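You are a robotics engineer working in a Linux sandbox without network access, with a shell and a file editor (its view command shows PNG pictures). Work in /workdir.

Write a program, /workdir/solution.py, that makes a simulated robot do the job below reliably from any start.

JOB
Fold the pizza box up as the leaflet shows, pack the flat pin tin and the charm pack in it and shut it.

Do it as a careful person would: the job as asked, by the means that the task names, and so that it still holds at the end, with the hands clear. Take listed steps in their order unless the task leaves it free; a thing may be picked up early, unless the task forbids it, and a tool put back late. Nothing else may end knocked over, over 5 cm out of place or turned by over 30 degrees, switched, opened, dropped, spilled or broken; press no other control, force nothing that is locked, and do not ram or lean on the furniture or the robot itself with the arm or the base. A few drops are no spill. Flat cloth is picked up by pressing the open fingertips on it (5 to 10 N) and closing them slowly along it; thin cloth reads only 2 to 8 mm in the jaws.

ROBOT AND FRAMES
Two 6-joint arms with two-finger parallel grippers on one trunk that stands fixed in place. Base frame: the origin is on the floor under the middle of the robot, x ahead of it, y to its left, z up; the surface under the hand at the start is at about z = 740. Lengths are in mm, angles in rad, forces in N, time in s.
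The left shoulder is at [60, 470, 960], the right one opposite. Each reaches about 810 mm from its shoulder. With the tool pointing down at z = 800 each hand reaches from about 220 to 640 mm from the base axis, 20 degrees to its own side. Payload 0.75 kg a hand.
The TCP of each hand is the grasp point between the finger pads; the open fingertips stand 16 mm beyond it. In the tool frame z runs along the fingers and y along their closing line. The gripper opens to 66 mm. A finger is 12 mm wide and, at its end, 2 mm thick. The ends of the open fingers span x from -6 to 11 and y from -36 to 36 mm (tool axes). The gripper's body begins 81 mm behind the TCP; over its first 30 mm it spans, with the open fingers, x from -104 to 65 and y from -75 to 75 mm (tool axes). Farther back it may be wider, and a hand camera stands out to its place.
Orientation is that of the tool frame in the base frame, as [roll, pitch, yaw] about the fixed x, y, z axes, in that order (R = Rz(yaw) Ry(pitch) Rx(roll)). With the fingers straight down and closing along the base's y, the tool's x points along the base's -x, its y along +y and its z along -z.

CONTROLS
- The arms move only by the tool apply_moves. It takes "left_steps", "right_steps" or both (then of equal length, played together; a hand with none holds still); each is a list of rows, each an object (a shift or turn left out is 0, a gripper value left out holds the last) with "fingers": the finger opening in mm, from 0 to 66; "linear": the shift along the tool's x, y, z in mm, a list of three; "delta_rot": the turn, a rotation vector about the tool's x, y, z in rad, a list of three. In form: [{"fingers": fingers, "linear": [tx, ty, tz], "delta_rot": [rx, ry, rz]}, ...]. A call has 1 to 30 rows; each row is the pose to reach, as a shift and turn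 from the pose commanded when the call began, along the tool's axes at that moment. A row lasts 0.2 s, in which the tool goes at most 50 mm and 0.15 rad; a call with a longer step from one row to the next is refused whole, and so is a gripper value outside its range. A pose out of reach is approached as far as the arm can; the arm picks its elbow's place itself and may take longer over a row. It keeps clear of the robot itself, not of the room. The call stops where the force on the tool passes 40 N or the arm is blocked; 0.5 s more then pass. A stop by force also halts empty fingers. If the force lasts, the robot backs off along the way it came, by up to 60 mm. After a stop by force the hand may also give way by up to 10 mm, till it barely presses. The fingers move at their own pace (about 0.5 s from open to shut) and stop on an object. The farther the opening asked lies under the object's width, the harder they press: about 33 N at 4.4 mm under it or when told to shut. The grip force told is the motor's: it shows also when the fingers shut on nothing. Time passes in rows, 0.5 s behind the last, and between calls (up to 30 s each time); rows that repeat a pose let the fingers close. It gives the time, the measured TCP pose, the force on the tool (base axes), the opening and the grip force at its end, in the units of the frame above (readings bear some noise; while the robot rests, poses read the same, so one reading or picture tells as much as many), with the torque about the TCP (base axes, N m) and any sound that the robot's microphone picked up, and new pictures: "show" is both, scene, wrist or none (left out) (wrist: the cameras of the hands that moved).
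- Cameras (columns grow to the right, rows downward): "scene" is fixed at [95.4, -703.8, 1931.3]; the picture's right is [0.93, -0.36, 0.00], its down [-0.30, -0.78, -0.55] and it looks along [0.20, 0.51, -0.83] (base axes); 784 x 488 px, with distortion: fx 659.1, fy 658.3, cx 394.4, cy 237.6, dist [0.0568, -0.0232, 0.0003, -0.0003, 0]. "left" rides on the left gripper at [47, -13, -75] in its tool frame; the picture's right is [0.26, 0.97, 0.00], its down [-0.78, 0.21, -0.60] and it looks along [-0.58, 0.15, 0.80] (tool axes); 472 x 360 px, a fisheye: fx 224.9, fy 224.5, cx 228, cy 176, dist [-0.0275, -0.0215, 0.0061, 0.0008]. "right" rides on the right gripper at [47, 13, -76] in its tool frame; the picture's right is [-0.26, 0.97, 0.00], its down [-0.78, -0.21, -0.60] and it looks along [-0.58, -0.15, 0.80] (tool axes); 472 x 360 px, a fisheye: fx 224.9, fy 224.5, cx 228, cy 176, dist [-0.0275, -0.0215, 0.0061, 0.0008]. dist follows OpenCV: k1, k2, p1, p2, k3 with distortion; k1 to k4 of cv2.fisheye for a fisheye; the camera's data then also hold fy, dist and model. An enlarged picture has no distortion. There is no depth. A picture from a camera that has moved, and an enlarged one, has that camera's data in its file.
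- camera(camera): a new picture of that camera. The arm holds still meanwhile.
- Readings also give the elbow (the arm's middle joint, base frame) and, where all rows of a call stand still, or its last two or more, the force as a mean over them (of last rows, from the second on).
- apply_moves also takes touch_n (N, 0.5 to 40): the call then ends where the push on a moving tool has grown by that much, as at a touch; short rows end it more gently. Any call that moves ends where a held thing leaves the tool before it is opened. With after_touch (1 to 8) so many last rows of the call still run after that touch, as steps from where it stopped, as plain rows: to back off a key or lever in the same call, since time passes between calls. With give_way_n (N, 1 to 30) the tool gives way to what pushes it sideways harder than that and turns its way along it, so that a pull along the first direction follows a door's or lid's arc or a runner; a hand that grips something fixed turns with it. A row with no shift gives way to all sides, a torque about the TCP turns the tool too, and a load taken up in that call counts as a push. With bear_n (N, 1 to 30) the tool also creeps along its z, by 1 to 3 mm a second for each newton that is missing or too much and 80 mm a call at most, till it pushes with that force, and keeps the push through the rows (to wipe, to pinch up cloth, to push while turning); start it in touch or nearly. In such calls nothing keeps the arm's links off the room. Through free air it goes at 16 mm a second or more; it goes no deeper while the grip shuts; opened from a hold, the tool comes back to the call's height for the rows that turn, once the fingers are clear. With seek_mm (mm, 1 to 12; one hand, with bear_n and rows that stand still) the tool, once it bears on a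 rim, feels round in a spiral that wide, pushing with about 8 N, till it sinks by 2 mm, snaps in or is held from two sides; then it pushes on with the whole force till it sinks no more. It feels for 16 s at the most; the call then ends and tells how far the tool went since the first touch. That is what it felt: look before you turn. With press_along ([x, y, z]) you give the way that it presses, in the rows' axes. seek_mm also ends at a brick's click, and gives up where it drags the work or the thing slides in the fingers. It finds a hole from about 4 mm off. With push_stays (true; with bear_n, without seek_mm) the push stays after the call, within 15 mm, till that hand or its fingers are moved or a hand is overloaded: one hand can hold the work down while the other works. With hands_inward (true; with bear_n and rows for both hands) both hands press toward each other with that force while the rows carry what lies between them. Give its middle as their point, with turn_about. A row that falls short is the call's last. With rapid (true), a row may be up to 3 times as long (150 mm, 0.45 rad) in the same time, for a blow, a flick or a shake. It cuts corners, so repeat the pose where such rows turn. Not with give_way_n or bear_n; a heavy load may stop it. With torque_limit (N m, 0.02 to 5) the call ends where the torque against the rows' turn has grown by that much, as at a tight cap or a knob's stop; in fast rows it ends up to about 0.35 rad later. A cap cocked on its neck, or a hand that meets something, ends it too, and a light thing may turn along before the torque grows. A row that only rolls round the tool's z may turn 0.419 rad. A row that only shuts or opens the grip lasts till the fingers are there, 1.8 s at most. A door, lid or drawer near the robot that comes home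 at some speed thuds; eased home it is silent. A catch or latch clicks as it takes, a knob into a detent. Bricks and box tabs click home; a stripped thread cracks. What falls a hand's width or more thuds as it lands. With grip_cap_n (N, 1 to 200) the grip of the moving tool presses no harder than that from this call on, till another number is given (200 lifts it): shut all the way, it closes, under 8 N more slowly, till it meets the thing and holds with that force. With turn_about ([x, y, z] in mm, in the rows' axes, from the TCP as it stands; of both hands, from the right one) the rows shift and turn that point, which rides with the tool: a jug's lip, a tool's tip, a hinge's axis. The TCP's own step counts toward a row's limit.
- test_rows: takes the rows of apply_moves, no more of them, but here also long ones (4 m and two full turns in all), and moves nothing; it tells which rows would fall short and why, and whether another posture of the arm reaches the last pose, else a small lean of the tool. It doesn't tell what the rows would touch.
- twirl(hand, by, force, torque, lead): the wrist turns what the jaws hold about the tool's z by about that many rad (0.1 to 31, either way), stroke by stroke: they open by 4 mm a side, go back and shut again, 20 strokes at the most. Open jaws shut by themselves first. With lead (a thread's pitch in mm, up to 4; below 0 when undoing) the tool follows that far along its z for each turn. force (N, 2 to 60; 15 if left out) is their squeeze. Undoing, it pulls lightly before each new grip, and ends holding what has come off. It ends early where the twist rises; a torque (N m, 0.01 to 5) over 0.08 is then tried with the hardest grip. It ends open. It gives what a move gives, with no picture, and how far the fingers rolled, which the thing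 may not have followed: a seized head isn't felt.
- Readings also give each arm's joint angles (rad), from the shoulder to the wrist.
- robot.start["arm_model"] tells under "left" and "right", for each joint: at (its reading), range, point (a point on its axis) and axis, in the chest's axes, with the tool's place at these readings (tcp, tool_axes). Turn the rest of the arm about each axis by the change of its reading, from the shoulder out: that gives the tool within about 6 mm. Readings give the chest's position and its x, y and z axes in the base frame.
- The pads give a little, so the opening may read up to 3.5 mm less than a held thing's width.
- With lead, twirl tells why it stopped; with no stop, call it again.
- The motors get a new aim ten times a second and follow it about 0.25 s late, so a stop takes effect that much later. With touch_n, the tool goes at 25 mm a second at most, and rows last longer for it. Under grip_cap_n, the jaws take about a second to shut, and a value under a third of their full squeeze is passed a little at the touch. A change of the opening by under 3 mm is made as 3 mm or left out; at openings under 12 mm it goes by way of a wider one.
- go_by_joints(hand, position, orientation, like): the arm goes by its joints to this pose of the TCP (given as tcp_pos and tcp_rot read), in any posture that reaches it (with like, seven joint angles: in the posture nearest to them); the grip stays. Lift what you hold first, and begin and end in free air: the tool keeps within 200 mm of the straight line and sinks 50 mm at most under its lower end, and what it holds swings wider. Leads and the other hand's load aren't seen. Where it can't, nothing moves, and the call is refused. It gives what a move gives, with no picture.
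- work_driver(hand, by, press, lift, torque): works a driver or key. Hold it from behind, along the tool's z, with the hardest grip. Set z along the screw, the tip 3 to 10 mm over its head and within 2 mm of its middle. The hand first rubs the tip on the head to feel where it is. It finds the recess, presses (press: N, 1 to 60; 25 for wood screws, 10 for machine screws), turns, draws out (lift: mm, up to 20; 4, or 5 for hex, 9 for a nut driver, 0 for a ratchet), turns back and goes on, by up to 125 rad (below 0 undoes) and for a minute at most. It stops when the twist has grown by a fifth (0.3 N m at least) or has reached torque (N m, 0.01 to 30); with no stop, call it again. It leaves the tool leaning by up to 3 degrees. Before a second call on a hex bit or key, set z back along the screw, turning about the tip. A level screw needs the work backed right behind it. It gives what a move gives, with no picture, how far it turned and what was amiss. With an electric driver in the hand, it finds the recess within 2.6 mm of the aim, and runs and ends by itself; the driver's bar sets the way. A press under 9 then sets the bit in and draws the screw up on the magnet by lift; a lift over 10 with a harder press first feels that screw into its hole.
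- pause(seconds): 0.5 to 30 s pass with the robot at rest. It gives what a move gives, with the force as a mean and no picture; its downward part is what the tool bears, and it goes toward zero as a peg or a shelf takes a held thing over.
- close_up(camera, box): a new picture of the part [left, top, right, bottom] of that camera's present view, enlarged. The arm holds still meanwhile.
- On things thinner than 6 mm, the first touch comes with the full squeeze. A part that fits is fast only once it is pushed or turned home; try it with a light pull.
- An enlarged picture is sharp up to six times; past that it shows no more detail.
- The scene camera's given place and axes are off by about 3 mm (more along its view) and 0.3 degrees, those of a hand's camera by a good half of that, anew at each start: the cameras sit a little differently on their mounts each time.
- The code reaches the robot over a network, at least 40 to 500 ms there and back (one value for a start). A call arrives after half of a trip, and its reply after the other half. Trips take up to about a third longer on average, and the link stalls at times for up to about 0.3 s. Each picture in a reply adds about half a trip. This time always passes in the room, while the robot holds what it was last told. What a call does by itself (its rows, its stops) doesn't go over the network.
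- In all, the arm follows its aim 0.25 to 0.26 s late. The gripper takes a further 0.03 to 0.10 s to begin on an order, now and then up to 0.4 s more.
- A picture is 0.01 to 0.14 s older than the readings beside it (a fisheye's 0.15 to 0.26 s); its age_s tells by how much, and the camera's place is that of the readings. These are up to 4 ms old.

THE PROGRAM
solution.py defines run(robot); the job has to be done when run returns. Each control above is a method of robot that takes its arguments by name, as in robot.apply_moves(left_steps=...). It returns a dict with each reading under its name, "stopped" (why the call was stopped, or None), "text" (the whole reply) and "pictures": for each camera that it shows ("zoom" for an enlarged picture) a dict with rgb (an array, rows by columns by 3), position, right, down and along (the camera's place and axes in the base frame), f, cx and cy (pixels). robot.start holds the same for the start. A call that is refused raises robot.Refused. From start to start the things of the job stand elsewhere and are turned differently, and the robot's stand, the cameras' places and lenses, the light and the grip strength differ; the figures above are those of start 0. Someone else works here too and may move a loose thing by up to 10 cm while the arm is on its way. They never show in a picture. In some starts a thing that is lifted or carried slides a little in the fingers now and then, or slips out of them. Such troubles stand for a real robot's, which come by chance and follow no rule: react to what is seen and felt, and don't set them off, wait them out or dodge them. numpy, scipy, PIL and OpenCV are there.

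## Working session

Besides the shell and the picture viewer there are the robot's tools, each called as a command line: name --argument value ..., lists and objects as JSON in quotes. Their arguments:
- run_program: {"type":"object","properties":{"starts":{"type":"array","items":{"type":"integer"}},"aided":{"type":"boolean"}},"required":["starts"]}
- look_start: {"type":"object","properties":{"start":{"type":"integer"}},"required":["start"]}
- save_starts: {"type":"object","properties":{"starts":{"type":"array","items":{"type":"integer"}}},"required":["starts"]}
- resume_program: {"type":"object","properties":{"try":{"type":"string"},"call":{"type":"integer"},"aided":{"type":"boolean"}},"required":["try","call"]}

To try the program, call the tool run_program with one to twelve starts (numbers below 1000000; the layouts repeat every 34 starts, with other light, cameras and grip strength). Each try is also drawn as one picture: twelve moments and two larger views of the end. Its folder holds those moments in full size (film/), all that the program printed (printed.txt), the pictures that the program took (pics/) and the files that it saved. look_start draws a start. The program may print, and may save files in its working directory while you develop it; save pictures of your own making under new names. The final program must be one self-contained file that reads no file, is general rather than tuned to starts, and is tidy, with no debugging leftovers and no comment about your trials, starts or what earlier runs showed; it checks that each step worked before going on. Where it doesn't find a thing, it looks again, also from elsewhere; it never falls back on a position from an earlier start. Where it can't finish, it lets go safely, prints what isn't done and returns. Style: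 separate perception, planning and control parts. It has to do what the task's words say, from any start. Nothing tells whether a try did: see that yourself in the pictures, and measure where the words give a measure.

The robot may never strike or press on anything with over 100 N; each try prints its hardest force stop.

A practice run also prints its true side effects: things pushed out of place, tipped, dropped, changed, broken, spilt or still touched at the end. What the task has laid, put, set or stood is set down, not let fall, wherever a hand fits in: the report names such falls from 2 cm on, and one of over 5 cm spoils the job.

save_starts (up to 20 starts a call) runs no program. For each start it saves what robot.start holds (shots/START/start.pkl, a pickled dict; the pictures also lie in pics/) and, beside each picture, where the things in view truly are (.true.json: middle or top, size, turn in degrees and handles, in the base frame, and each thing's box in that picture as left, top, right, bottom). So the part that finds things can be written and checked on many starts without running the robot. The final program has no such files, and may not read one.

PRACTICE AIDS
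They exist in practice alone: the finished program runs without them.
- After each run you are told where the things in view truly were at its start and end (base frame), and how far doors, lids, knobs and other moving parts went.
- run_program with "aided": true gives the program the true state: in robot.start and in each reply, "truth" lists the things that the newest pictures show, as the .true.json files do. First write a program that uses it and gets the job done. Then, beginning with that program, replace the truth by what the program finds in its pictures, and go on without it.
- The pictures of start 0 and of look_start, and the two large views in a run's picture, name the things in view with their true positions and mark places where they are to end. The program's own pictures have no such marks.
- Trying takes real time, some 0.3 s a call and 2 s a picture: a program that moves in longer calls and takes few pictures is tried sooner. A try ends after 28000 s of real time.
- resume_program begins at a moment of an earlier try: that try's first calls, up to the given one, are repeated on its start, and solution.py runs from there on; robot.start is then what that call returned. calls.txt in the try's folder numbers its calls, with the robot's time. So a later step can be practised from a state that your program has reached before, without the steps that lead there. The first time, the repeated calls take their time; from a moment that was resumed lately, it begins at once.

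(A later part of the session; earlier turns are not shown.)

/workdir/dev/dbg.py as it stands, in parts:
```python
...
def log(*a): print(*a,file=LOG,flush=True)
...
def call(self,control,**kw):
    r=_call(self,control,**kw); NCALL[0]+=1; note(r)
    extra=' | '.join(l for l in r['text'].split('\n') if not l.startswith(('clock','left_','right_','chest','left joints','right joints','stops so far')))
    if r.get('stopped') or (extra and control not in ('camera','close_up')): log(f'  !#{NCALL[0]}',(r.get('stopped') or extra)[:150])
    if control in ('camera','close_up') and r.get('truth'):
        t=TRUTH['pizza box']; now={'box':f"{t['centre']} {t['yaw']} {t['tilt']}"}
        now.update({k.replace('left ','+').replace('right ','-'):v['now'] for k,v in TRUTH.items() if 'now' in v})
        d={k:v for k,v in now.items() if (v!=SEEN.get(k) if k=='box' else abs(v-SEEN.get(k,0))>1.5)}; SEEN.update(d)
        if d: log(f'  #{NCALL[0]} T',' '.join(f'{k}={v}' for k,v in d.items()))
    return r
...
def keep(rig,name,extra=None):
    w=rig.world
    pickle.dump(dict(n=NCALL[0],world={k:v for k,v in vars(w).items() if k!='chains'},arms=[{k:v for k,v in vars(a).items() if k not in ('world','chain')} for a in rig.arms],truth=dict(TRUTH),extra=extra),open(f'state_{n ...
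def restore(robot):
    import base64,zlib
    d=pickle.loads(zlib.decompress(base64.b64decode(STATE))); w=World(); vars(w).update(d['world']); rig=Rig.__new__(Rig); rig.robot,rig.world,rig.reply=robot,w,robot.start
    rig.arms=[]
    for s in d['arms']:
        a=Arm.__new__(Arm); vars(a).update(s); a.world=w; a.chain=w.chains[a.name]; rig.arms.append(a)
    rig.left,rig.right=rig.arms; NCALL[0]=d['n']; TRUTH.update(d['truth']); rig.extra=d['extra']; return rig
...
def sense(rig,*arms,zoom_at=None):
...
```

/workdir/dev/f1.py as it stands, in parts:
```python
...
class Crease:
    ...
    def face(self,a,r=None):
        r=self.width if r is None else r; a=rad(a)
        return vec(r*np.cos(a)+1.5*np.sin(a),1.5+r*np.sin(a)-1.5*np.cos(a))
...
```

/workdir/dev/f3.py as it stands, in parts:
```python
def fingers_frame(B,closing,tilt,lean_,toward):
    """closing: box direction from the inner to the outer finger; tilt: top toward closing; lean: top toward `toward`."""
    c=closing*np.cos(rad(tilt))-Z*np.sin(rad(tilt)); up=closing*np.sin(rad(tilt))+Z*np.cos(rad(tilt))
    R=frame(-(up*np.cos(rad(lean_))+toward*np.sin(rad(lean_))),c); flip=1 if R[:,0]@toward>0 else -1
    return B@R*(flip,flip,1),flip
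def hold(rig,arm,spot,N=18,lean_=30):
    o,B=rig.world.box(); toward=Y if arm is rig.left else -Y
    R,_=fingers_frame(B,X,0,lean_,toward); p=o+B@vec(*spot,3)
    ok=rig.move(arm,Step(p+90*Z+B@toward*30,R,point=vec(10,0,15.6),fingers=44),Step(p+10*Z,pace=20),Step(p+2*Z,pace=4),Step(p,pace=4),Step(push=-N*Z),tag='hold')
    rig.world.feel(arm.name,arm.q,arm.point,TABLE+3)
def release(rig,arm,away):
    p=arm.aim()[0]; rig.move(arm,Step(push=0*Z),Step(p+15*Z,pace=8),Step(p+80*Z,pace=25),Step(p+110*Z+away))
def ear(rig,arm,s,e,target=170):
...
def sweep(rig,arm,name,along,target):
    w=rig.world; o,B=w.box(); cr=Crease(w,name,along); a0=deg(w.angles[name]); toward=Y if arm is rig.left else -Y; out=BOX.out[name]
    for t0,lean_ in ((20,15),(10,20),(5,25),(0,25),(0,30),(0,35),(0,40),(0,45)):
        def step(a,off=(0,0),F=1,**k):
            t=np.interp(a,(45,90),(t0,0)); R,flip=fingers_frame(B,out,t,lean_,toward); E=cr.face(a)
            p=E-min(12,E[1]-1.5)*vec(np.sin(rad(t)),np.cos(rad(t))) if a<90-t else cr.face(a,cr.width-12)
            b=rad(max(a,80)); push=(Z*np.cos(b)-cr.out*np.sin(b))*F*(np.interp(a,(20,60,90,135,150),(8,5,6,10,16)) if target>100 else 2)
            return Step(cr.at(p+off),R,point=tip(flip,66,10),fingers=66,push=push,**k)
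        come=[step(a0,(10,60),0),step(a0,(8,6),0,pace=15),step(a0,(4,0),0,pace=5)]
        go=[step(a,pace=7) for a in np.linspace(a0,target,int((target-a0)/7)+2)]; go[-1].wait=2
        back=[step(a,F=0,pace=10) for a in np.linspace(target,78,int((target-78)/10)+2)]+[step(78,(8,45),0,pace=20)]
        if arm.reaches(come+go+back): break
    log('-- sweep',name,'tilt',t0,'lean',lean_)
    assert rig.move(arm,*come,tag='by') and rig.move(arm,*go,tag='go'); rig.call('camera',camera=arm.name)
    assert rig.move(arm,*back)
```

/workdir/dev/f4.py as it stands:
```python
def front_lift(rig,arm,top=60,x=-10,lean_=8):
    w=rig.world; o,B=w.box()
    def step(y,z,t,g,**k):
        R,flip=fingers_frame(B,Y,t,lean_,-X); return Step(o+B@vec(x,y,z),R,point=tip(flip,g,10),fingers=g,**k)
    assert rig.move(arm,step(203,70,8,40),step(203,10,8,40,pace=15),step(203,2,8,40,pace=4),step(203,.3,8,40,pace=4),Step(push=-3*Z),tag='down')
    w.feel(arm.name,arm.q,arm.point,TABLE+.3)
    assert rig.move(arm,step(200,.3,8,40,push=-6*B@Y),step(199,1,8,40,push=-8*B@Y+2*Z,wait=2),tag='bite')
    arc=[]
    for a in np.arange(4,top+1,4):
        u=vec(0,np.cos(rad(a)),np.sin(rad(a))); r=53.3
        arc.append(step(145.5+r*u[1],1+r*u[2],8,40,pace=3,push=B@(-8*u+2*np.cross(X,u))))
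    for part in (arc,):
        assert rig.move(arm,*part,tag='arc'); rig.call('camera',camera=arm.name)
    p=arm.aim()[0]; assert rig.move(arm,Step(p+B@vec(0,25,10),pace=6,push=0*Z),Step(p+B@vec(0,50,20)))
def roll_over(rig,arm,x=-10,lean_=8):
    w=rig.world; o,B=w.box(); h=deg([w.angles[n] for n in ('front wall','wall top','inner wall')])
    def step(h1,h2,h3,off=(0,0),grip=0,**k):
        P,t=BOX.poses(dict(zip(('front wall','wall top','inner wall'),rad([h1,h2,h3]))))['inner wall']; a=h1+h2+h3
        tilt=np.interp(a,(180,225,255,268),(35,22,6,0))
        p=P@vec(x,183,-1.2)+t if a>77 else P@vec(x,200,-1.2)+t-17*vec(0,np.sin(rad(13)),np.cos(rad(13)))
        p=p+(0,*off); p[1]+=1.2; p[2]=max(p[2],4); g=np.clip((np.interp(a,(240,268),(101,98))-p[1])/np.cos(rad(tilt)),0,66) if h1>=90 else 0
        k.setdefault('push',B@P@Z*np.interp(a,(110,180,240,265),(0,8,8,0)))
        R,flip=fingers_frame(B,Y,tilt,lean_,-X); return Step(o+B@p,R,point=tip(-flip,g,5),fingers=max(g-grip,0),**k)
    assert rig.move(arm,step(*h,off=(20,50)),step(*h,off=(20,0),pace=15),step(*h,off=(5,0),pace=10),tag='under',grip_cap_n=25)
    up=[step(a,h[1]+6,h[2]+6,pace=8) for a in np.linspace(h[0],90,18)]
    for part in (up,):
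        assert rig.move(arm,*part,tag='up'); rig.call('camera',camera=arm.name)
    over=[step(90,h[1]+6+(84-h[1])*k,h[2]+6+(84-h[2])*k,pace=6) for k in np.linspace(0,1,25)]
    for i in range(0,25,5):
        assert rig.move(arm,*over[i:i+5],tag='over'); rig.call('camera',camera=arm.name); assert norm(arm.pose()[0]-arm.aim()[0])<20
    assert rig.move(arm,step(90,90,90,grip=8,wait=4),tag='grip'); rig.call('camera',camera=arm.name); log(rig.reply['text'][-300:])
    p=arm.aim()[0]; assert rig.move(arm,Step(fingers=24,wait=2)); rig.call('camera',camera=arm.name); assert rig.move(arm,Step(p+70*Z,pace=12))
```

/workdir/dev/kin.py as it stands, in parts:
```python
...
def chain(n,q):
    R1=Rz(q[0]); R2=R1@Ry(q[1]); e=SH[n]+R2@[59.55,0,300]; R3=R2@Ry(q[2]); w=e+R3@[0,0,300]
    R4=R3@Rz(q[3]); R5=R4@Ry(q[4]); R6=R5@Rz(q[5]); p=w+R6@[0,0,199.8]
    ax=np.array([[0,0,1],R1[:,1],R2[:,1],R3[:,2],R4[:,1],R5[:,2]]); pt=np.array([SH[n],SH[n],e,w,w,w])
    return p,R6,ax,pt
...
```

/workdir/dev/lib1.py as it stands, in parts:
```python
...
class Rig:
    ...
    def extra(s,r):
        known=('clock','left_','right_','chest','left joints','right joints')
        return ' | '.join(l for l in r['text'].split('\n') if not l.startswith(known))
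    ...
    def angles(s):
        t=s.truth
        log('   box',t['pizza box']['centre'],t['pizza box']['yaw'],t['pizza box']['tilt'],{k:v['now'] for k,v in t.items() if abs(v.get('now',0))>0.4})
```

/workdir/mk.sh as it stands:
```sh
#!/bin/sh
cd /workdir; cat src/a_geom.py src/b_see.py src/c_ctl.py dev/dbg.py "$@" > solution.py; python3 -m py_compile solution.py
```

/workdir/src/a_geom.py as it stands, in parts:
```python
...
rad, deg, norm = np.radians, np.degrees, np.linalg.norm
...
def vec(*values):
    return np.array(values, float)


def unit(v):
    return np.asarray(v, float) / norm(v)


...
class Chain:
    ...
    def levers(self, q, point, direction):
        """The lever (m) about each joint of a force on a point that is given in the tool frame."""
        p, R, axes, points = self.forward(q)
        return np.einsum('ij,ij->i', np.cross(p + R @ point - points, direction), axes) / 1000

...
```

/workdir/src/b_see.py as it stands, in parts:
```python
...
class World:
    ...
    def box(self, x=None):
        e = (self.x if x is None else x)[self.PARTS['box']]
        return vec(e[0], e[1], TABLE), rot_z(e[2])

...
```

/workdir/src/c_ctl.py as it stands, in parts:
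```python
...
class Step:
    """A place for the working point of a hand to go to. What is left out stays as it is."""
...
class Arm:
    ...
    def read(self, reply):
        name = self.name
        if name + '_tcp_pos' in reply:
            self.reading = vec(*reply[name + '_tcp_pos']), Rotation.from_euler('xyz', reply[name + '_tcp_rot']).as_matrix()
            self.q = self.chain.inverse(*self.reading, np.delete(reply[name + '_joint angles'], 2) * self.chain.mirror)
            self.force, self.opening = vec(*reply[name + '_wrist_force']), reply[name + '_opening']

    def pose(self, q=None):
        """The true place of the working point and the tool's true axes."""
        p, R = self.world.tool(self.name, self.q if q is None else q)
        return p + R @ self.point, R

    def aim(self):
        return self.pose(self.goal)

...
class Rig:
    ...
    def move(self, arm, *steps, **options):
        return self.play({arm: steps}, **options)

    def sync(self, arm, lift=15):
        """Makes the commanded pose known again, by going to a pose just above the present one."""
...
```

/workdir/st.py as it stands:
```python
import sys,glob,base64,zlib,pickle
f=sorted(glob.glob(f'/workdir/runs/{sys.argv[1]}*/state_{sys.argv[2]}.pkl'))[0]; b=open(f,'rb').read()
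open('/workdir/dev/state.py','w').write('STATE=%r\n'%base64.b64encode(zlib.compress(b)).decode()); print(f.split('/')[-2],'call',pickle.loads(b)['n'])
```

```bash
cd /workdir && cat runs/039_start22/log.txt | cut -c1-200
```

```text
#104 l hold aim [ -0. 120.   3.] err [ 1.  -0.2 -0.6] rot [ 0.  -0.3 -0. ] F [-7.8  8.9 20.7] o 43.9
-- sweep side+ tilt 20 lean 15
#105 r by aim [104.3 -40.   38.1] err [-0.8  0.6 -0.9] rot [-0.1 -0.  -0. ] F [15.6  8.1 -3.3] o 66.0
#106 r go aim [ 60.1 -40.   22.1] err [1.  1.8 3.5] rot [ 0.6 -0.3  0.2] F [20.5 10.4  9.6] o 66.0
  #107 T box=[417.0, -96.0, 741.0] 179.0 0 -side=80.2 -back ear=-2.0 -front ear=-2.0 +front ear=-9.5 +side=141.5 +back ear=-9.4
  #109 T box=[417.0, -96.0, 742.0] 179.0 0 +front ear=-0.6 +side=82.7 +back ear=-0.8
-- sweep side- tilt 20 lean 15
#111 r by aim [-104.5  -40.    38.1] err [-0.4 -0.  -0.4] rot [ 0.2 -0.2  0. ] F [-8.9 -6.8  5. ] o 66.0
#112 r go aim [-60.1 -40.   22.1] err [ 0.8 -0.5  3.3] rot [ 0.  -0.6  0.4] F [-21.7 -13.7  17.3] o 66.0
  #113 T box=[418.0, -95.0, 741.0] 180.0 0 -side=143.4 -back ear=-12.7 -front ear=-12.7
  #115 T box=[418.0, -95.0, 742.0] 180.0 0 -side=83.7 -back ear=-4.9 -front ear=-4.8
-- ear 1 -1 lean 30 16
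#117 r by aim [ 113.  -126.1   13. ] err [-3.  -1.9 -3.4] rot [-0.4  0.8 -0.2] F [-14.8  -3.5   5.6] o 66.0
#119 r go aim [ 82.  -56.6  15.4] err [-0.9 -0.7 -1.2] rot [-0.2  0.2 -0.2] F [-12.7  -5.7   4.2] o 0.0
  #120 T +side=75.4 +back ear=164.4
  #122 T +side=72.5 +back ear=91.6
-- ear -1 -1 lean 30 16
#125 r by aim [-115.2 -124.6   13. ] err [-0.8  0.  -0.3] rot [ 0. -0. -0.] F [-3.2 -1.1  4.7] o 66.0
#126 r go aim [-82.1 -56.6  15.4] err [ 0.3 -1.5 -0. ] rot [ 0.1 -0.1 -0.3] F [11.7  5.4 -7.7] o 0.0
  #127 T -side=77.2 -back ear=163.1
  #129 T -side=75.2 -back ear=88.6
#133 r hold aim [ -0. -75.   3.] err [ 0.5  0.7 -0.4] rot [-0.  -0.3  0. ] F [-3.3 -3.6 21.6] o 43.5
-- ear 1 1 lean 30 10
#134 l by aim [112.9 126.1  13. ] err [-0.8  1.6 -2.4] rot [0.3 0.3 0.2] F [-17.2  12.7   4.2] o 66.0
#135 l go aim [77.1 58.3 16.3] err [-0.4 -0.2  0.2] rot [-0.2 -0.1  0.1] F [-16.  16.   4.] o 0.0
  #136 T box=[419.0, -95.0, 741.0] 180.0 0 +front ear=156.9 +side=77.7
  #138 T +front ear=84.8 +side=73.3
-- ear -1 1 lean 30 16
#141 l by aim [-115.2  124.6   13. ] err [-0.6  2.7 -1.2] rot [ 0.6  0.1 -0.2] F [-4.3  5.   5.6] o 65.7
#142 l go aim [-77.1  58.3  16.3] err [2.3 0.7 2.9] rot [-0.3  0.1  0.5] F [ 6.1 -7.1 -0.9] o 0.0
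  #143 T -front ear=154.1
  #145 T -side=73.6 -front ear=83.6
-- sweep side- tilt 20 lean 15
#148 l by aim [-109.4   50.    36.7] err [ 0.6 -0.9  0.2] rot [-0.2  0.2 -0.1] F [-8.1 13.7  3.8] o 66.0
#149 l go aim [-91.  50.  39.] err [-7.3 -0.6 -0.9] rot [ 0.3  0.4 -1.1] F [-17.4  22.4   2.9] o 66.0
  #150 T box=[420.0, -95.0, 741.0] 180.0 0 -side=82.6
-- sweep side+ tilt 0 lean 45
#154 l by aim [111.2  50.   36.5] err [ 0.5 -0.6  2.7] rot [-0.   0.   0.1] F [ 20.8 -16.6  -7.2] o 66.0
#155 l go aim [91. 50. 39.] err [4.8 2.4 2.8] rot [-0.2 -0.2  0.4] F [ 19.5 -13.8  -6.9] o 66.0
  #156 T box=[419.0, -95.0, 741.0] 180.0 0 +side=85.8 +back ear=93.6
  #158 T +side=83.1 +back ear=91.6
== state ears at call 159
-- wall top from 0 to 33 d 9 tilt 25 g 62 lean 15
#160 l press aim [-10.  136.6   3. ] err [-1.   1.3  1.2] rot [ 0.3 -0.1 -0.4] F [-1.  -3.3 24.8] o 65.5
  !#162 stopped in row 11 (left hand): the force on the tool passed its limit at 40 N (the readings are from after the stop); the commanded pose is now the me
#162 l fold aim [ -8.6 143.1   1.2] err [0. 0. 0.] rot [0. 0. 0.] F [  7.2 -12.3   5. ] o 45.4
  grasp 6.9
  #163 T box=[420.0, -97.0, 741.0] 180.0 0 inner wall=2.4 -front ear=85.6
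  (both lost)
  #166 T box=[421.0, -96.0, 741.0] 180.0 0 -front ear=83.6
== state lifted at call 168
```

```bash
cd /workdir && python3 - <<'E'
s=open('dev/f3.py').read()
s=s.replace("def hold(","""def insist(rig,arm,most,tol=.8):
    n=unit(arm.push); give=1000*(arm.chain.levers(arm.q,arm.point,n)**2/arm.STIFFNESS).sum()
    for _ in range(6):
        miss=(arm.aim()[0]-arm.pose()[0])@n; F=norm(arm.push); log(f'   insist miss {miss:.1f} F {F:.1f} give {give:.2f} read',arm.force)
        if miss<tol or F>=most-.01: break
        assert rig.move(arm,Step(push=n*min(most,F+max(2,miss/give)),wait=1))
    return miss
def hold(""",1)
s=s.replace("else cr.face(a,cr.width-12)","else cr.face(a,cr.width-np.interp(a,(100,135),(12,7)))")
s=s.replace("if target>100 else 2)","if target>100 else 6)")
s=s.replace("rig.move(arm,*go,tag='go'); rig.call('camera',camera=arm.name)\n    assert rig.move(arm,*back)","rig.move(arm,*go,tag='go'); insist(rig,arm,28 if target>100 else 12); rig.call('camera',camera=arm.name)\n    assert rig.move(arm,*back)")
open('dev/f3.py','w').write(s)
s=open('dev/f4.py').read()
s=s.replace("push=-8*B@Y+2*Z","push=-12*B@Y+2*Z").replace("push=B@(-8*u+2*np.cross(X,u))","push=B@(-12*u+3*np.cross(X,u))")
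s=s.replace("for part in (arc,):","for part in (arc[:6],arc[6:]):")
open('dev/f4.py','w').write(s)
E
cat > dev/e17.py <<'E'
def run(robot):
    rig=restore(robot); L,R=rig.arms; w=rig.world; o,B=w.box()
    rig.sync(L); hold(rig,L,(0,120),N=22)
    for n in ('side+','side-'): sweep(rig,R,n,-40,150); sense(rig,R)
    for s in (1,-1): ear(rig,R,s,-1,168); sense(rig,R,L)
    release(rig,L,vec(0,80,0)); hold(rig,R,(0,-75),N=22)
    for s in (1,-1): ear(rig,L,s,1,166); sense(rig,L,R)
    for n in ('side-','side+'): sweep(rig,L,n,60,91); sense(rig,L)
    keep(rig,'ears')
    rig.move(R,Step(push=R.push+6*B@Y))
    front_lift(rig,L); sense(rig,L,R)
    keep(rig,'lifted')
    assert deg(w.angles['wall top']+w.angles['inner wall'])>6
    roll_over(rig,L); sense(rig,L,R)
    keep(rig,'front')
E
./mk.sh dev/state.py dev/f1.py dev/f3.py dev/f4.py dev/e17.py
```

```text
(no output)
```

resume_program --try "036_start22" --call 102 --aided true

```text
start 22: the program crashed; ended at 419 s after 84 calls; force stops 0; side effects: swap box is still touched; swap box front is still touched; swap box inner is still touched; swap box right back ear is still touched; swap box left back ear is still touched; picture: runs/040_start22/film.png
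truly, at the start (base frame, mm): pizza box middle [440.0, -40.0, 741.0], turned -180.0 degrees; flat pin tin middle [493.0, 300.0, 756.0], turned -125.0 degrees; pizza box inside top [440.0, -42.0, 743.0], turned -180.0 degrees; charm pack middle [574.0, 252.0, 756.0], turned -116.0 degrees; pizza box inner wall middle [440.0, 136.0, 741.0], turned to 0.0 degrees (shut 90.0, open 0.0); notions board middle [533.0, 276.0, 744.0], turned -121.0 degrees; pizza box wall top middle [440.0, 109.0, 741.0], turned to -0.0 degrees (shut 90.0, open 0.0); pizza box right side middle [324.0, -40.0, 741.0], turned to 0.0 degrees (shut 90.0, open 0.0); pizza box right back ear middle [324.0, -161.0, 741.0], turned to 0.0 degrees (shut 90.0, open 0.0); pizza box front wall middle [440.0, 81.0, 741.0], turned to -0.0 degrees (shut 90.0, open 0.0); pizza box back wall middle [440.0, -162.0, 741.0], turned to -0.0 degrees (shut 90.0, open 0.0); pizza box right front ear middle [324.0, 82.0, 741.0], turned to -0.0 degrees (shut 90.0, open 0.0); pizza box left front ear middle [556.0, 82.0, 741.0], turned to -0.0 degrees (shut 90.0, open 0.0); pizza box right lid wing middle [334.0, -281.0, 741.0], turned to 0.0 degrees (shut 90.0, open 0.0); pizza box lid middle [440.0, -278.0, 741.0], turned to 0.0 degrees (shut 90.0, open 0.0); pizza box left side middle [556.0, -40.0, 741.0], turned to 0.0 degrees (shut 90.0, open 0.0)
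truly, at the end (base frame, mm): pizza box middle [418.0, -96.0, 741.0], turned 179.0 degrees; flat pin tin middle [493.0, 300.0, 756.0], turned -125.0 degrees; pizza box inside top [418.0, -97.0, 743.0], turned 179.0 degrees; charm pack middle [574.0, 252.0, 756.0], turned -116.0 degrees; pizza box wall top middle [420.0, -2.0, 792.0], turned to 65.1 degrees (shut 90.0, open 0.0); pizza box inner wall middle [420.0, -5.0, 769.0], turned to 115.0 degrees (shut 90.0, open 0.0); pizza box front wall middle [421.0, 1.0, 766.0], turned to 90.3 degrees (shut 90.0, open 0.0); pizza box back wall middle [416.0, -217.0, 742.0], turned to 0.0 degrees (shut 90.0, open 0.0); pizza box right front ear middle [357.0, -1.0, 767.0], turned to 89.8 degrees (shut 90.0, open 0.0); pizza box left back ear middle [482.0, -186.0, 767.0], turned to 98.8 degrees (shut 90.0, open 0.0); pizza box right back ear middle [352.0, -187.0, 767.0], turned to 91.0 degrees (shut 90.0, open 0.0); pizza box left side middle [511.0, -98.0, 766.0], turned to 88.1 degrees (shut 90.0, open 0.0); pizza box right side middle [326.0, -93.0, 766.0], turned to 88.1 degrees (shut 90.0, open 0.0); pizza box lid middle [413.0, -333.0, 742.0], turned to -0.0 degrees (shut 90.0, open 0.0); pizza box left lid wing middle [519.0, -338.0, 742.0], turned to 0.0 degrees (shut 90.0, open 0.0); pizza box right lid wing middle [307.0, -334.0, 742.0], turned to 0.0 degrees (shut 90.0, open 0.0)
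truly, parts that move: pizza box inner wall turns from 90 (shut) to 0 (open) degrees: 0 at the start, -0.4 to 115 on the way, 115 at the end; pizza box wall top turns from 90 (shut) to 0 (open) degrees: -0 at the start, -0 to 65.1 on the way, 65.1 at the end; pizza box right side turns from 90 (shut) to 0 (open) degrees: 0 at the start, 0 to 146.9 on the way, 88.1 at the end; pizza box right back ear turns from 90 (shut) to 0 (open) degrees: 0 at the start, -22.8 to 162.8 on the way, 91 at the end; pizza box front wall turns from 90 (shut) to 0 (open) degrees: -0 at the start, -0 to 90.9 on the way, 90.3 at the end; pizza box back wall turns from 90 (shut) to 0 (open) degrees: -0 at the start, -0.2 to -0 on the way, 0 at the end; pizza box right front ear turns from 90 (shut) to 0 (open) degrees: -0 at the start, -22.6 to 161.9 on the way, 89.8 at the end; pizza box left front ear turns from 90 (shut) to 0 (open) degrees: -0 at the start, -19.3 to 161.4 on the way, 89.6 at the end
Traceback (most recent call last):
  File "solution.py", line 864, in run
    roll_over(rig,L); sense(rig,L,R)
    ~~~~~~~~~^^^^^^^
  File "solution.py", line 848, in roll_over
    assert rig.move(arm,*over[i:i+5],tag='over'); rig.call('camera',camera=arm.name); assert norm(arm.pose()[0]-arm.aim()[0])<20
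           ~~~~~~~~^^^^^^^^^^^^^^^^^^^^^^^^^^^^^
AssertionError
```

```bash
cd /workdir && grep -v ' by aim' runs/040_start22/log.txt | cut -c1-170
```

```text
#104 l hold aim [ -0. 120.   3.] err [ 1.  -0.2 -0.6] rot [ 0.  -0.3 -0. ] F [-7.8  8.9 20.7] o 43.9
-- sweep side+ tilt 20 lean 15
#106 r go aim [ 55.4 -40.   24.1] err [ 1.8 -0.3  2.8] rot [ 0.5 -0.3 -0.1] F [17.   6.9  8.5] o 66.0
   insist miss 3.3 F 16.0 give 1.75 read [17.   6.9  8.5]
   insist miss 1.4 F 18.0 give 1.75 read [11.2  2.6 10. ]
   insist miss 0.2 F 20.0 give 1.75 read [18.   6.  11.8]
  #109 T box=[415.0, -96.0, 741.0] 179.0 0 -side=80.2 -back ear=-2.0 -front ear=-2.0 +front ear=-19.3 +side=145.3 +back ear=-19.5
  #111 T box=[414.0, -97.0, 742.0] 178.0 0 +front ear=-7.0 +side=85.5 +back ear=-7.1
-- sweep side- tilt 20 lean 15
#114 r go aim [-55.5 -40.   24.1] err [ 1.1 -1.1  3.1] rot [ 0.2 -0.5  0.6] F [-20.2 -12.4  20.4] o 66.0
   insist miss 2.2 F 16.0 give 0.71 read [-20.2 -12.4  20.4]
   insist miss -0.1 F 19.0 give 0.71 read [-19.8 -11.6  17.1]
  #116 T box=[417.0, -96.0, 741.0] 179.0 0 -side=146.9 -back ear=-22.8 -front ear=-22.6
  #118 T box=[417.0, -96.0, 742.0] 179.0 0 -side=85.9 -back ear=-9.6 -front ear=-9.4
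-- ear 1 -1 lean 30 16
#121 r go aim [ 82.  -56.6  15.4] err [-0.8 -0.3 -1.7] rot [-0.2  0.1  0.2] F [-13.4  -5.2   4. ] o 0.0
  #122 T +side=78.6 +back ear=165.9
  #124 T +side=75.4 +back ear=90.0
-- ear -1 -1 lean 30 16
#128 r go aim [-82.1 -56.6  15.4] err [ 1.2 -1.1 -0.7] rot [-0.  -0.  -0.3] F [11.7  5.5 -7.9] o 0.0
  #129 T -side=78.9 -back ear=162.8
  #131 T -side=75.4 -back ear=88.5
#135 r hold aim [ -0. -75.   3.] err [ 1.9  1.1 -0.5] rot [ 0.  -0.5  0. ] F [-4.3 -3.  19.9] o 43.9
-- ear 1 1 lean 35 6
#137 l go aim [80.8 57.  15.7] err [-1.2 -0.7  0.3] rot [ 0.2  0.  -0.2] F [-16.8  14.2   3.5] o 0.0
  #138 T box=[417.0, -96.0, 741.0] 179.0 0 +front ear=161.4
  #140 T +front ear=88.5
-- ear -1 1 lean 30 16
#144 l go aim [-80.8  57.   15.7] err [1.5 0.  1.5] rot [-0.2  0.1  0.6] F [ 11.9 -13.9  -5.8] o 0.0
  #145 T box=[418.0, -96.0, 741.0] 179.0 0 -side=78.4 -front ear=161.9
  #147 T -side=75.8 -front ear=87.9
-- sweep side- tilt 20 lean 15
#151 l go aim [-92.3  60.   39. ] err [-1.   0.5 -0.3] rot [ 0.2 -0.1 -0.8] F [-17.2  19.8   3.3] o 66.0
   insist miss 1.0 F 6.0 give 1.68 read [-17.2  19.8   3.3]
   insist miss 0.1 F 8.0 give 1.68 read [-11.4   7.    4.6]
  #153 T box=[420.0, -97.0, 741.0] 178.0 0 -side=86.5
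-- sweep side+ tilt 0 lean 45
#158 l go aim [92.3 60.  39. ] err [4.1 2.  3.4] rot [-0.2 -0.2  0.5] F [11.3 -4.6 -5.7] o 66.0
   insist miss 4.2 F 6.0 give 1.66 read [11.3 -4.6 -5.7]
   insist miss 0.8 F 8.5 give 1.66 read [18.6 -8.8 -6.2]
  #160 T box=[417.0, -95.0, 741.0] 179.0 0 +side=92.0 +back ear=99.9
  #162 T +side=86.2 +back ear=95.5
== state ears at call 163
#165 l down aim [-10.  203.    0.3] err [-0.4  1.   1.1] rot [ 0.1 -0.1  0.4] F [ 0.9 -1.2  8.7] o 40.2
#166 l bite aim [-10. 199.   1.] err [ 0.2 -1.6 -0.2] rot [-0.1  0.   0.3] F [-12.1  22.7   2.5] o 42.6
#167 l arc aim [-10.  194.2  22.7] err [ 3.2 -1.   1.7] rot [-0.5 -0.5  0.2] F [-0.8 13.5 -5.9] o 42.3
  #168 T box=[418.0, -96.0, 741.0] 179.0 0 inner wall=7.8 wall top=8.4 front wall=5.5
#169 l arc aim [-10.  172.2  47.2] err [ 3.   1.3 -0.3] rot [-0.3 -0.2  0.1] F [-6.3 18.3  4.7] o 41.2
  #170 T inner wall=14.9 wall top=43.2 front wall=0.9
  #172 T inner wall=-0.4 wall top=17.9
== state lifted at call 174
#175 l under aim [-10.  200.6   4. ] err [ 0.5  0.5 -0.1] rot [-0.  -0.2  0.1] F [-6.7  6.7  5.4] o 0.0
#176 l up aim [-10.   82.2  84.8] err [1.7 1.6 2.2] rot [-0.1 -0.   0.4] F [1.5 0.1 5.7] o 23.2
  #177 T inner wall=6.7 wall top=33.6 front wall=82.9
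#178 l over aim [-10.   70.4  76.1] err [ 1.4 -2.3  4.7] rot [-0.5 -0.4  0.1] F [-8.2 10.8  5.7] o 37.6
  #179 T inner wall=8.9 wall top=38.8 front wall=90.6 -front ear=92.1 +front ear=92.5
#180 l over aim [-10.   62.2  60. ] err [ 0.9 -2.1  6.1] rot [-0.7 -0.6 -0.2] F [-3.1  5.  10.8] o 46.2
  #181 T inner wall=12.0 wall top=60.1 -front ear=96.9 +front ear=96.2
#182 l over aim [-10.   63.2  42.1] err [1.2 1.9 2.4] rot [ 0.2 -0.3  0.1] F [-7.9  9.2  8.5] o 43.8
  #183 T inner wall=51.1 wall top=63.2 front wall=87.5 -front ear=91.4 +front ear=91.8
#184 l over aim [-10.   72.7  27.5] err [1.  1.4 4.2] rot [ 0.3 -0.2 -0.1] F [-8.7  8.3  7.2] o 30.8
  #185 T box=[418.0, -95.0, 741.0] 179.0 0 inner wall=84.3 wall top=60.3 -front ear=89.3 +front ear=89.3
  !#186 stopped in row 9 (left hand): the held thing left the tool; the commanded pose is now the measured one
#186 l over aim [-9.1 87.1 25.3] err [0. 0. 0.] rot [0. 0. 0.] F [  8.5 -14.6   1.8] o 14.1
```

```bash
cd /workdir && python3 - <<'E'
s=open('dev/dbg.py').read()
s=s.replace("(r.get('stopped') or extra)[:150])","(r.get('stopped') or '')[:70],'|',extra[-120:],r.get('sound'))")
open('dev/dbg.py','w').write(s)
s=open('dev/f4.py').read()
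s=s[:s.index("    for i in range(0,25,5):")]+'''    ok=rig.move(arm,*over[:18],tag='over') and rig.move(arm,*over[18:],tag='over'); log(rig.reply['text'][-400:],list(rig.reply)); rig.call('camera',camera=arm.name)
    if not ok: rig.sync(arm,2); rig.sync(rig.right,2)
    p=arm.aim()[0]; assert rig.move(arm,Step(fingers=40,wait=2)); rig.call('camera',camera=arm.name); assert rig.move(arm,Step(p+70*Z,pace=12))
def press_top(rig,arm,x=0):
    o,B=rig.world.box(); R,flip=fingers_frame(B,X,0,15,Y); p=o+B@vec(x,91.5,52)
    assert rig.move(arm,Step(p+40*Z,R,point=vec(8,0,15.6),fingers=50),Step(p+8*Z,pace=10),Step(p+3*Z,pace=3),tag='top')
    for F in (8,15,22,29):
        rig.move(arm,Step(p,push=-F*Z,wait=1),tag=f'F{F}'); rig.call('camera',camera=arm.name)
    rig.move(arm,Step(push=0*Z),Step(p+50*Z,pace=10))
'''
open('dev/f4.py','w').write(s)
E
cat > dev/e19.py <<'E'
def run(robot):
    rig=restore(robot); L,R=rig.arms; w=rig.world; o,B=w.box()
    roll_over(rig,L); sense(rig,L,R)
    keep(rig,'rolled')
    press_top(rig,L); sense(rig,L,R)
    keep(rig,'front')
E
python3 st.py 040 lifted; ./mk.sh dev/state.py dev/f1.py dev/f3.py dev/f4.py dev/e19.py
```

```text
040_start22 call 174
```

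resume_program --try "040_start22" --call 174 --aided true

```text
start 22: the program ran to its end; ended at 439 s after 25 calls; force stops 0; side effects: swap box is still touched; swap box right back ear is still touched; swap box left back ear is still touched; picture: runs/041_start22/film.png
truly, at the start (base frame, mm): pizza box middle [440.0, -40.0, 741.0], turned -180.0 degrees; flat pin tin middle [493.0, 300.0, 756.0], turned -125.0 degrees; pizza box inside top [440.0, -42.0, 743.0], turned -180.0 degrees; charm pack middle [574.0, 252.0, 756.0], turned -116.0 degrees; pizza box inner wall middle [440.0, 136.0, 741.0], turned to 0.0 degrees (shut 90.0, open 0.0); notions board middle [533.0, 276.0, 744.0], turned -121.0 degrees; pizza box wall top middle [440.0, 109.0, 741.0], turned to -0.0 degrees (shut 90.0, open 0.0); pizza box right side middle [324.0, -40.0, 741.0], turned to 0.0 degrees (shut 90.0, open 0.0); pizza box right back ear middle [324.0, -161.0, 741.0], turned to 0.0 degrees (shut 90.0, open 0.0); pizza box front wall middle [440.0, 81.0, 741.0], turned to -0.0 degrees (shut 90.0, open 0.0); pizza box back wall middle [440.0, -162.0, 741.0], turned to -0.0 degrees (shut 90.0, open 0.0); pizza box right front ear middle [324.0, 82.0, 741.0], turned to -0.0 degrees (shut 90.0, open 0.0); pizza box left front ear middle [556.0, 82.0, 741.0], turned to -0.0 degrees (shut 90.0, open 0.0); pizza box right lid wing middle [334.0, -281.0, 741.0], turned to 0.0 degrees (shut 90.0, open 0.0); pizza box lid middle [440.0, -278.0, 741.0], turned to 0.0 degrees (shut 90.0, open 0.0); pizza box left side middle [556.0, -40.0, 741.0], turned to 0.0 degrees (shut 90.0, open 0.0)
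truly, at the end (base frame, mm): pizza box middle [418.0, -95.0, 741.0], turned 179.0 degrees; flat pin tin middle [493.0, 300.0, 756.0], turned -125.0 degrees; pizza box inside top [418.0, -96.0, 743.0], turned 179.0 degrees; charm pack middle [574.0, 252.0, 756.0], turned -116.0 degrees; pizza box back wall middle [415.0, -216.0, 742.0], turned to 0.0 degrees (shut 90.0, open 0.0); pizza box left back ear middle [482.0, -186.0, 768.0], turned to 96.9 degrees (shut 90.0, open 0.0); pizza box inner wall middle [420.0, 21.0, 799.0], turned to 57.7 degrees (shut 90.0, open 0.0); pizza box right back ear middle [350.0, -187.0, 768.0], turned to 88.7 degrees (shut 90.0, open 0.0); pizza box wall top middle [421.0, 38.0, 779.0], turned to 33.9 degrees (shut 90.0, open 0.0); pizza box front wall middle [420.0, 20.0, 759.0], turned to 44.2 degrees (shut 90.0, open 0.0); pizza box left front ear middle [484.0, -2.0, 768.0], turned to 88.5 degrees (shut 90.0, open 0.0); pizza box right front ear middle [356.0, 1.0, 768.0], turned to 87.9 degrees (shut 90.0, open 0.0); pizza box left side middle [511.0, -97.0, 766.0], turned to 86.3 degrees (shut 90.0, open 0.0); pizza box right side middle [325.0, -93.0, 766.0], turned to 86.3 degrees (shut 90.0, open 0.0); pizza box lid middle [413.0, -332.0, 742.0], turned to -0.0 degrees (shut 90.0, open 0.0); pizza box left lid wing middle [519.0, -337.0, 742.0], turned to 0.0 degrees (shut 90.0, open 0.0)
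truly, parts that move: pizza box inner wall turns from 90 (shut) to 0 (open) degrees: 0 at the start, -0.4 to 110 on the way, 57.7 at the end; pizza box wall top turns from 90 (shut) to 0 (open) degrees: -0 at the start, -0 to 64.2 on the way, 33.9 at the end; pizza box right side turns from 90 (shut) to 0 (open) degrees: 0 at the start, 0 to 146.9 on the way, 86.3 at the end; pizza box right back ear turns from 90 (shut) to 0 (open) degrees: 0 at the start, -22.8 to 162.8 on the way, 88.7 at the end; pizza box front wall turns from 90 (shut) to 0 (open) degrees: -0 at the start, -0 to 89.7 on the way, 44.2 at the end; pizza box back wall turns from 90 (shut) to 0 (open) degrees: -0 at the start, -0.2 to 0.1 on the way, 0 at the end; pizza box right front ear turns from 90 (shut) to 0 (open) degrees: -0 at the start, -22.6 to 161.9 on the way, 87.9 at the end; pizza box left front ear turns from 90 (shut) to 0 (open) degrees: -0 at the start, -19.3 to 161.4 on the way, 88.5 at the end
```

```bash
cd /workdir && grep -v ' by aim' runs/041_start22/log.txt | cut -c1-600
```

```text
#175 l under aim [-10.  200.6   4. ] err [ 0.3 -0.1 -0.3] rot [0.3 0.2 0.1] F [-6.6  7.3  4.8] o 0.0
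#176 l up aim [-10.   82.2  84.8] err [2.2 1.1 2.8] rot [-0.2 -0.2  0.5] F [ 3.2 -1.9  6.1] o 23.1
  #177 T box=[418.0, -96.0, 741.0] 179.0 0 inner wall=6.6 wall top=33.6 -side=85.3 -back ear=88.5 front wall=82.9 -front ear=88.6 +front ear=88.5 +side=84.7 +back ear=95.6
#178 l over aim [-10.   68.   32.7] err [1.1 3.  2.5] rot [ 0.5 -0.1  0. ] F [-8.7 10.1  8.5] o 36.1
#179 l over aim [-10.  88.  20.] err [ 1.3 -0.5  5.7] rot [-0.1 -0.3  0.2] F [-7.9 11.8  6.6] o 11.5
.681]
right_wrist_force: [-3.8, -7.8, 16.6]
right_wrist_torque: [-0.02, 0.17, 0.05]
right_opening: 42.8
right_grasp_force: 0.1
right_joint angles: [0.503, 0.632, 0.0, 1.829, 0.894, 0.62, -1.707]
right_elbow: [257.1, -361.0, 1167.2]
left joints allow a turn about the tool's z of: [3.84, -2.094]
chest position: [-0.2, 0.1, 960.1]
chest axes: [[1.0, 0.0, 0.0003], [0.0, 1.0, 0.0], [-0.0003, 0.0, 1.0]] ['stopped', 'text', 'clock', 'left_tcp_pos', 'left_tcp_rot', 'left_wrist_force', 'left_wrist_torque', 'left_opening', 'left_grasp_force', 'left_joint angles', 'left_elbow', 'right_tcp_pos', 'right_tcp_rot', 'right_wrist_force', 'right_wrist_torque', 'right_opening', 'right_grasp_force', 'right_joint angles', 'right_elbow', "left joints allow a turn about the tool's z of", 'chest position', 'chest axes', 'truth', 'pictures']
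  #180 T box=[418.0, -95.0, 741.0] 179.0 0 inner wall=110.0 wall top=64.2 -side=87.8 -back ear=90.6 front wall=89.7 +side=87.9 +back ear=97.9
  #182 T inner wall=93.5 wall top=56.2 front wall=87.5
  #184 T inner wall=57.8 wall top=33.9 -back ear=89.0 front wall=50.1 +side=86.3
== state rolled at call 186
#187 l top aim [-0.  91.5 55. ] err [ 0.2 -0.3  1.6] rot [-0.1  0.1  0.1] F [ 1.6 -4.   6.7] o 50.2
#188 l F8 aim [-0.  91.5 52. ] err [ 0.7 -2.8  4.2] rot [-1.  -0.2  0.2] F [  8.7 -14.2  13.4] o 49.8
  #189 T inner wall=79.1 wall top=43.2 front wall=41.6 -front ear=91.6 +front ear=91.8
#190 l F15 aim [-0.  91.5 52. ] err [ 0.6 -1.9  4. ] rot [-0.8 -0.3  0.2] F [-0.8 -0.6 14.7] o 49.8
#192 l F22 aim [-0.  91.5 52. ] err [ 0.4 -0.9  3.8] rot [-0.5 -0.1  0.1] F [-10.4  11.   20. ] o 49.8
  #193 T front wall=39.2 -front ear=90.0 +front ear=89.3
#194 l F29 aim [-0.  91.5 52. ] err [ 0.4 -1.4  3.4] rot [-0.6 -0.2  0.1] F [ 6.5 -8.2 31.9] o 49.9
  #195 T -front ear=91.7
  #197 T inner wall=57.7 wall top=33.9 front wall=44.2 -front ear=87.9
== state front at call 199
```

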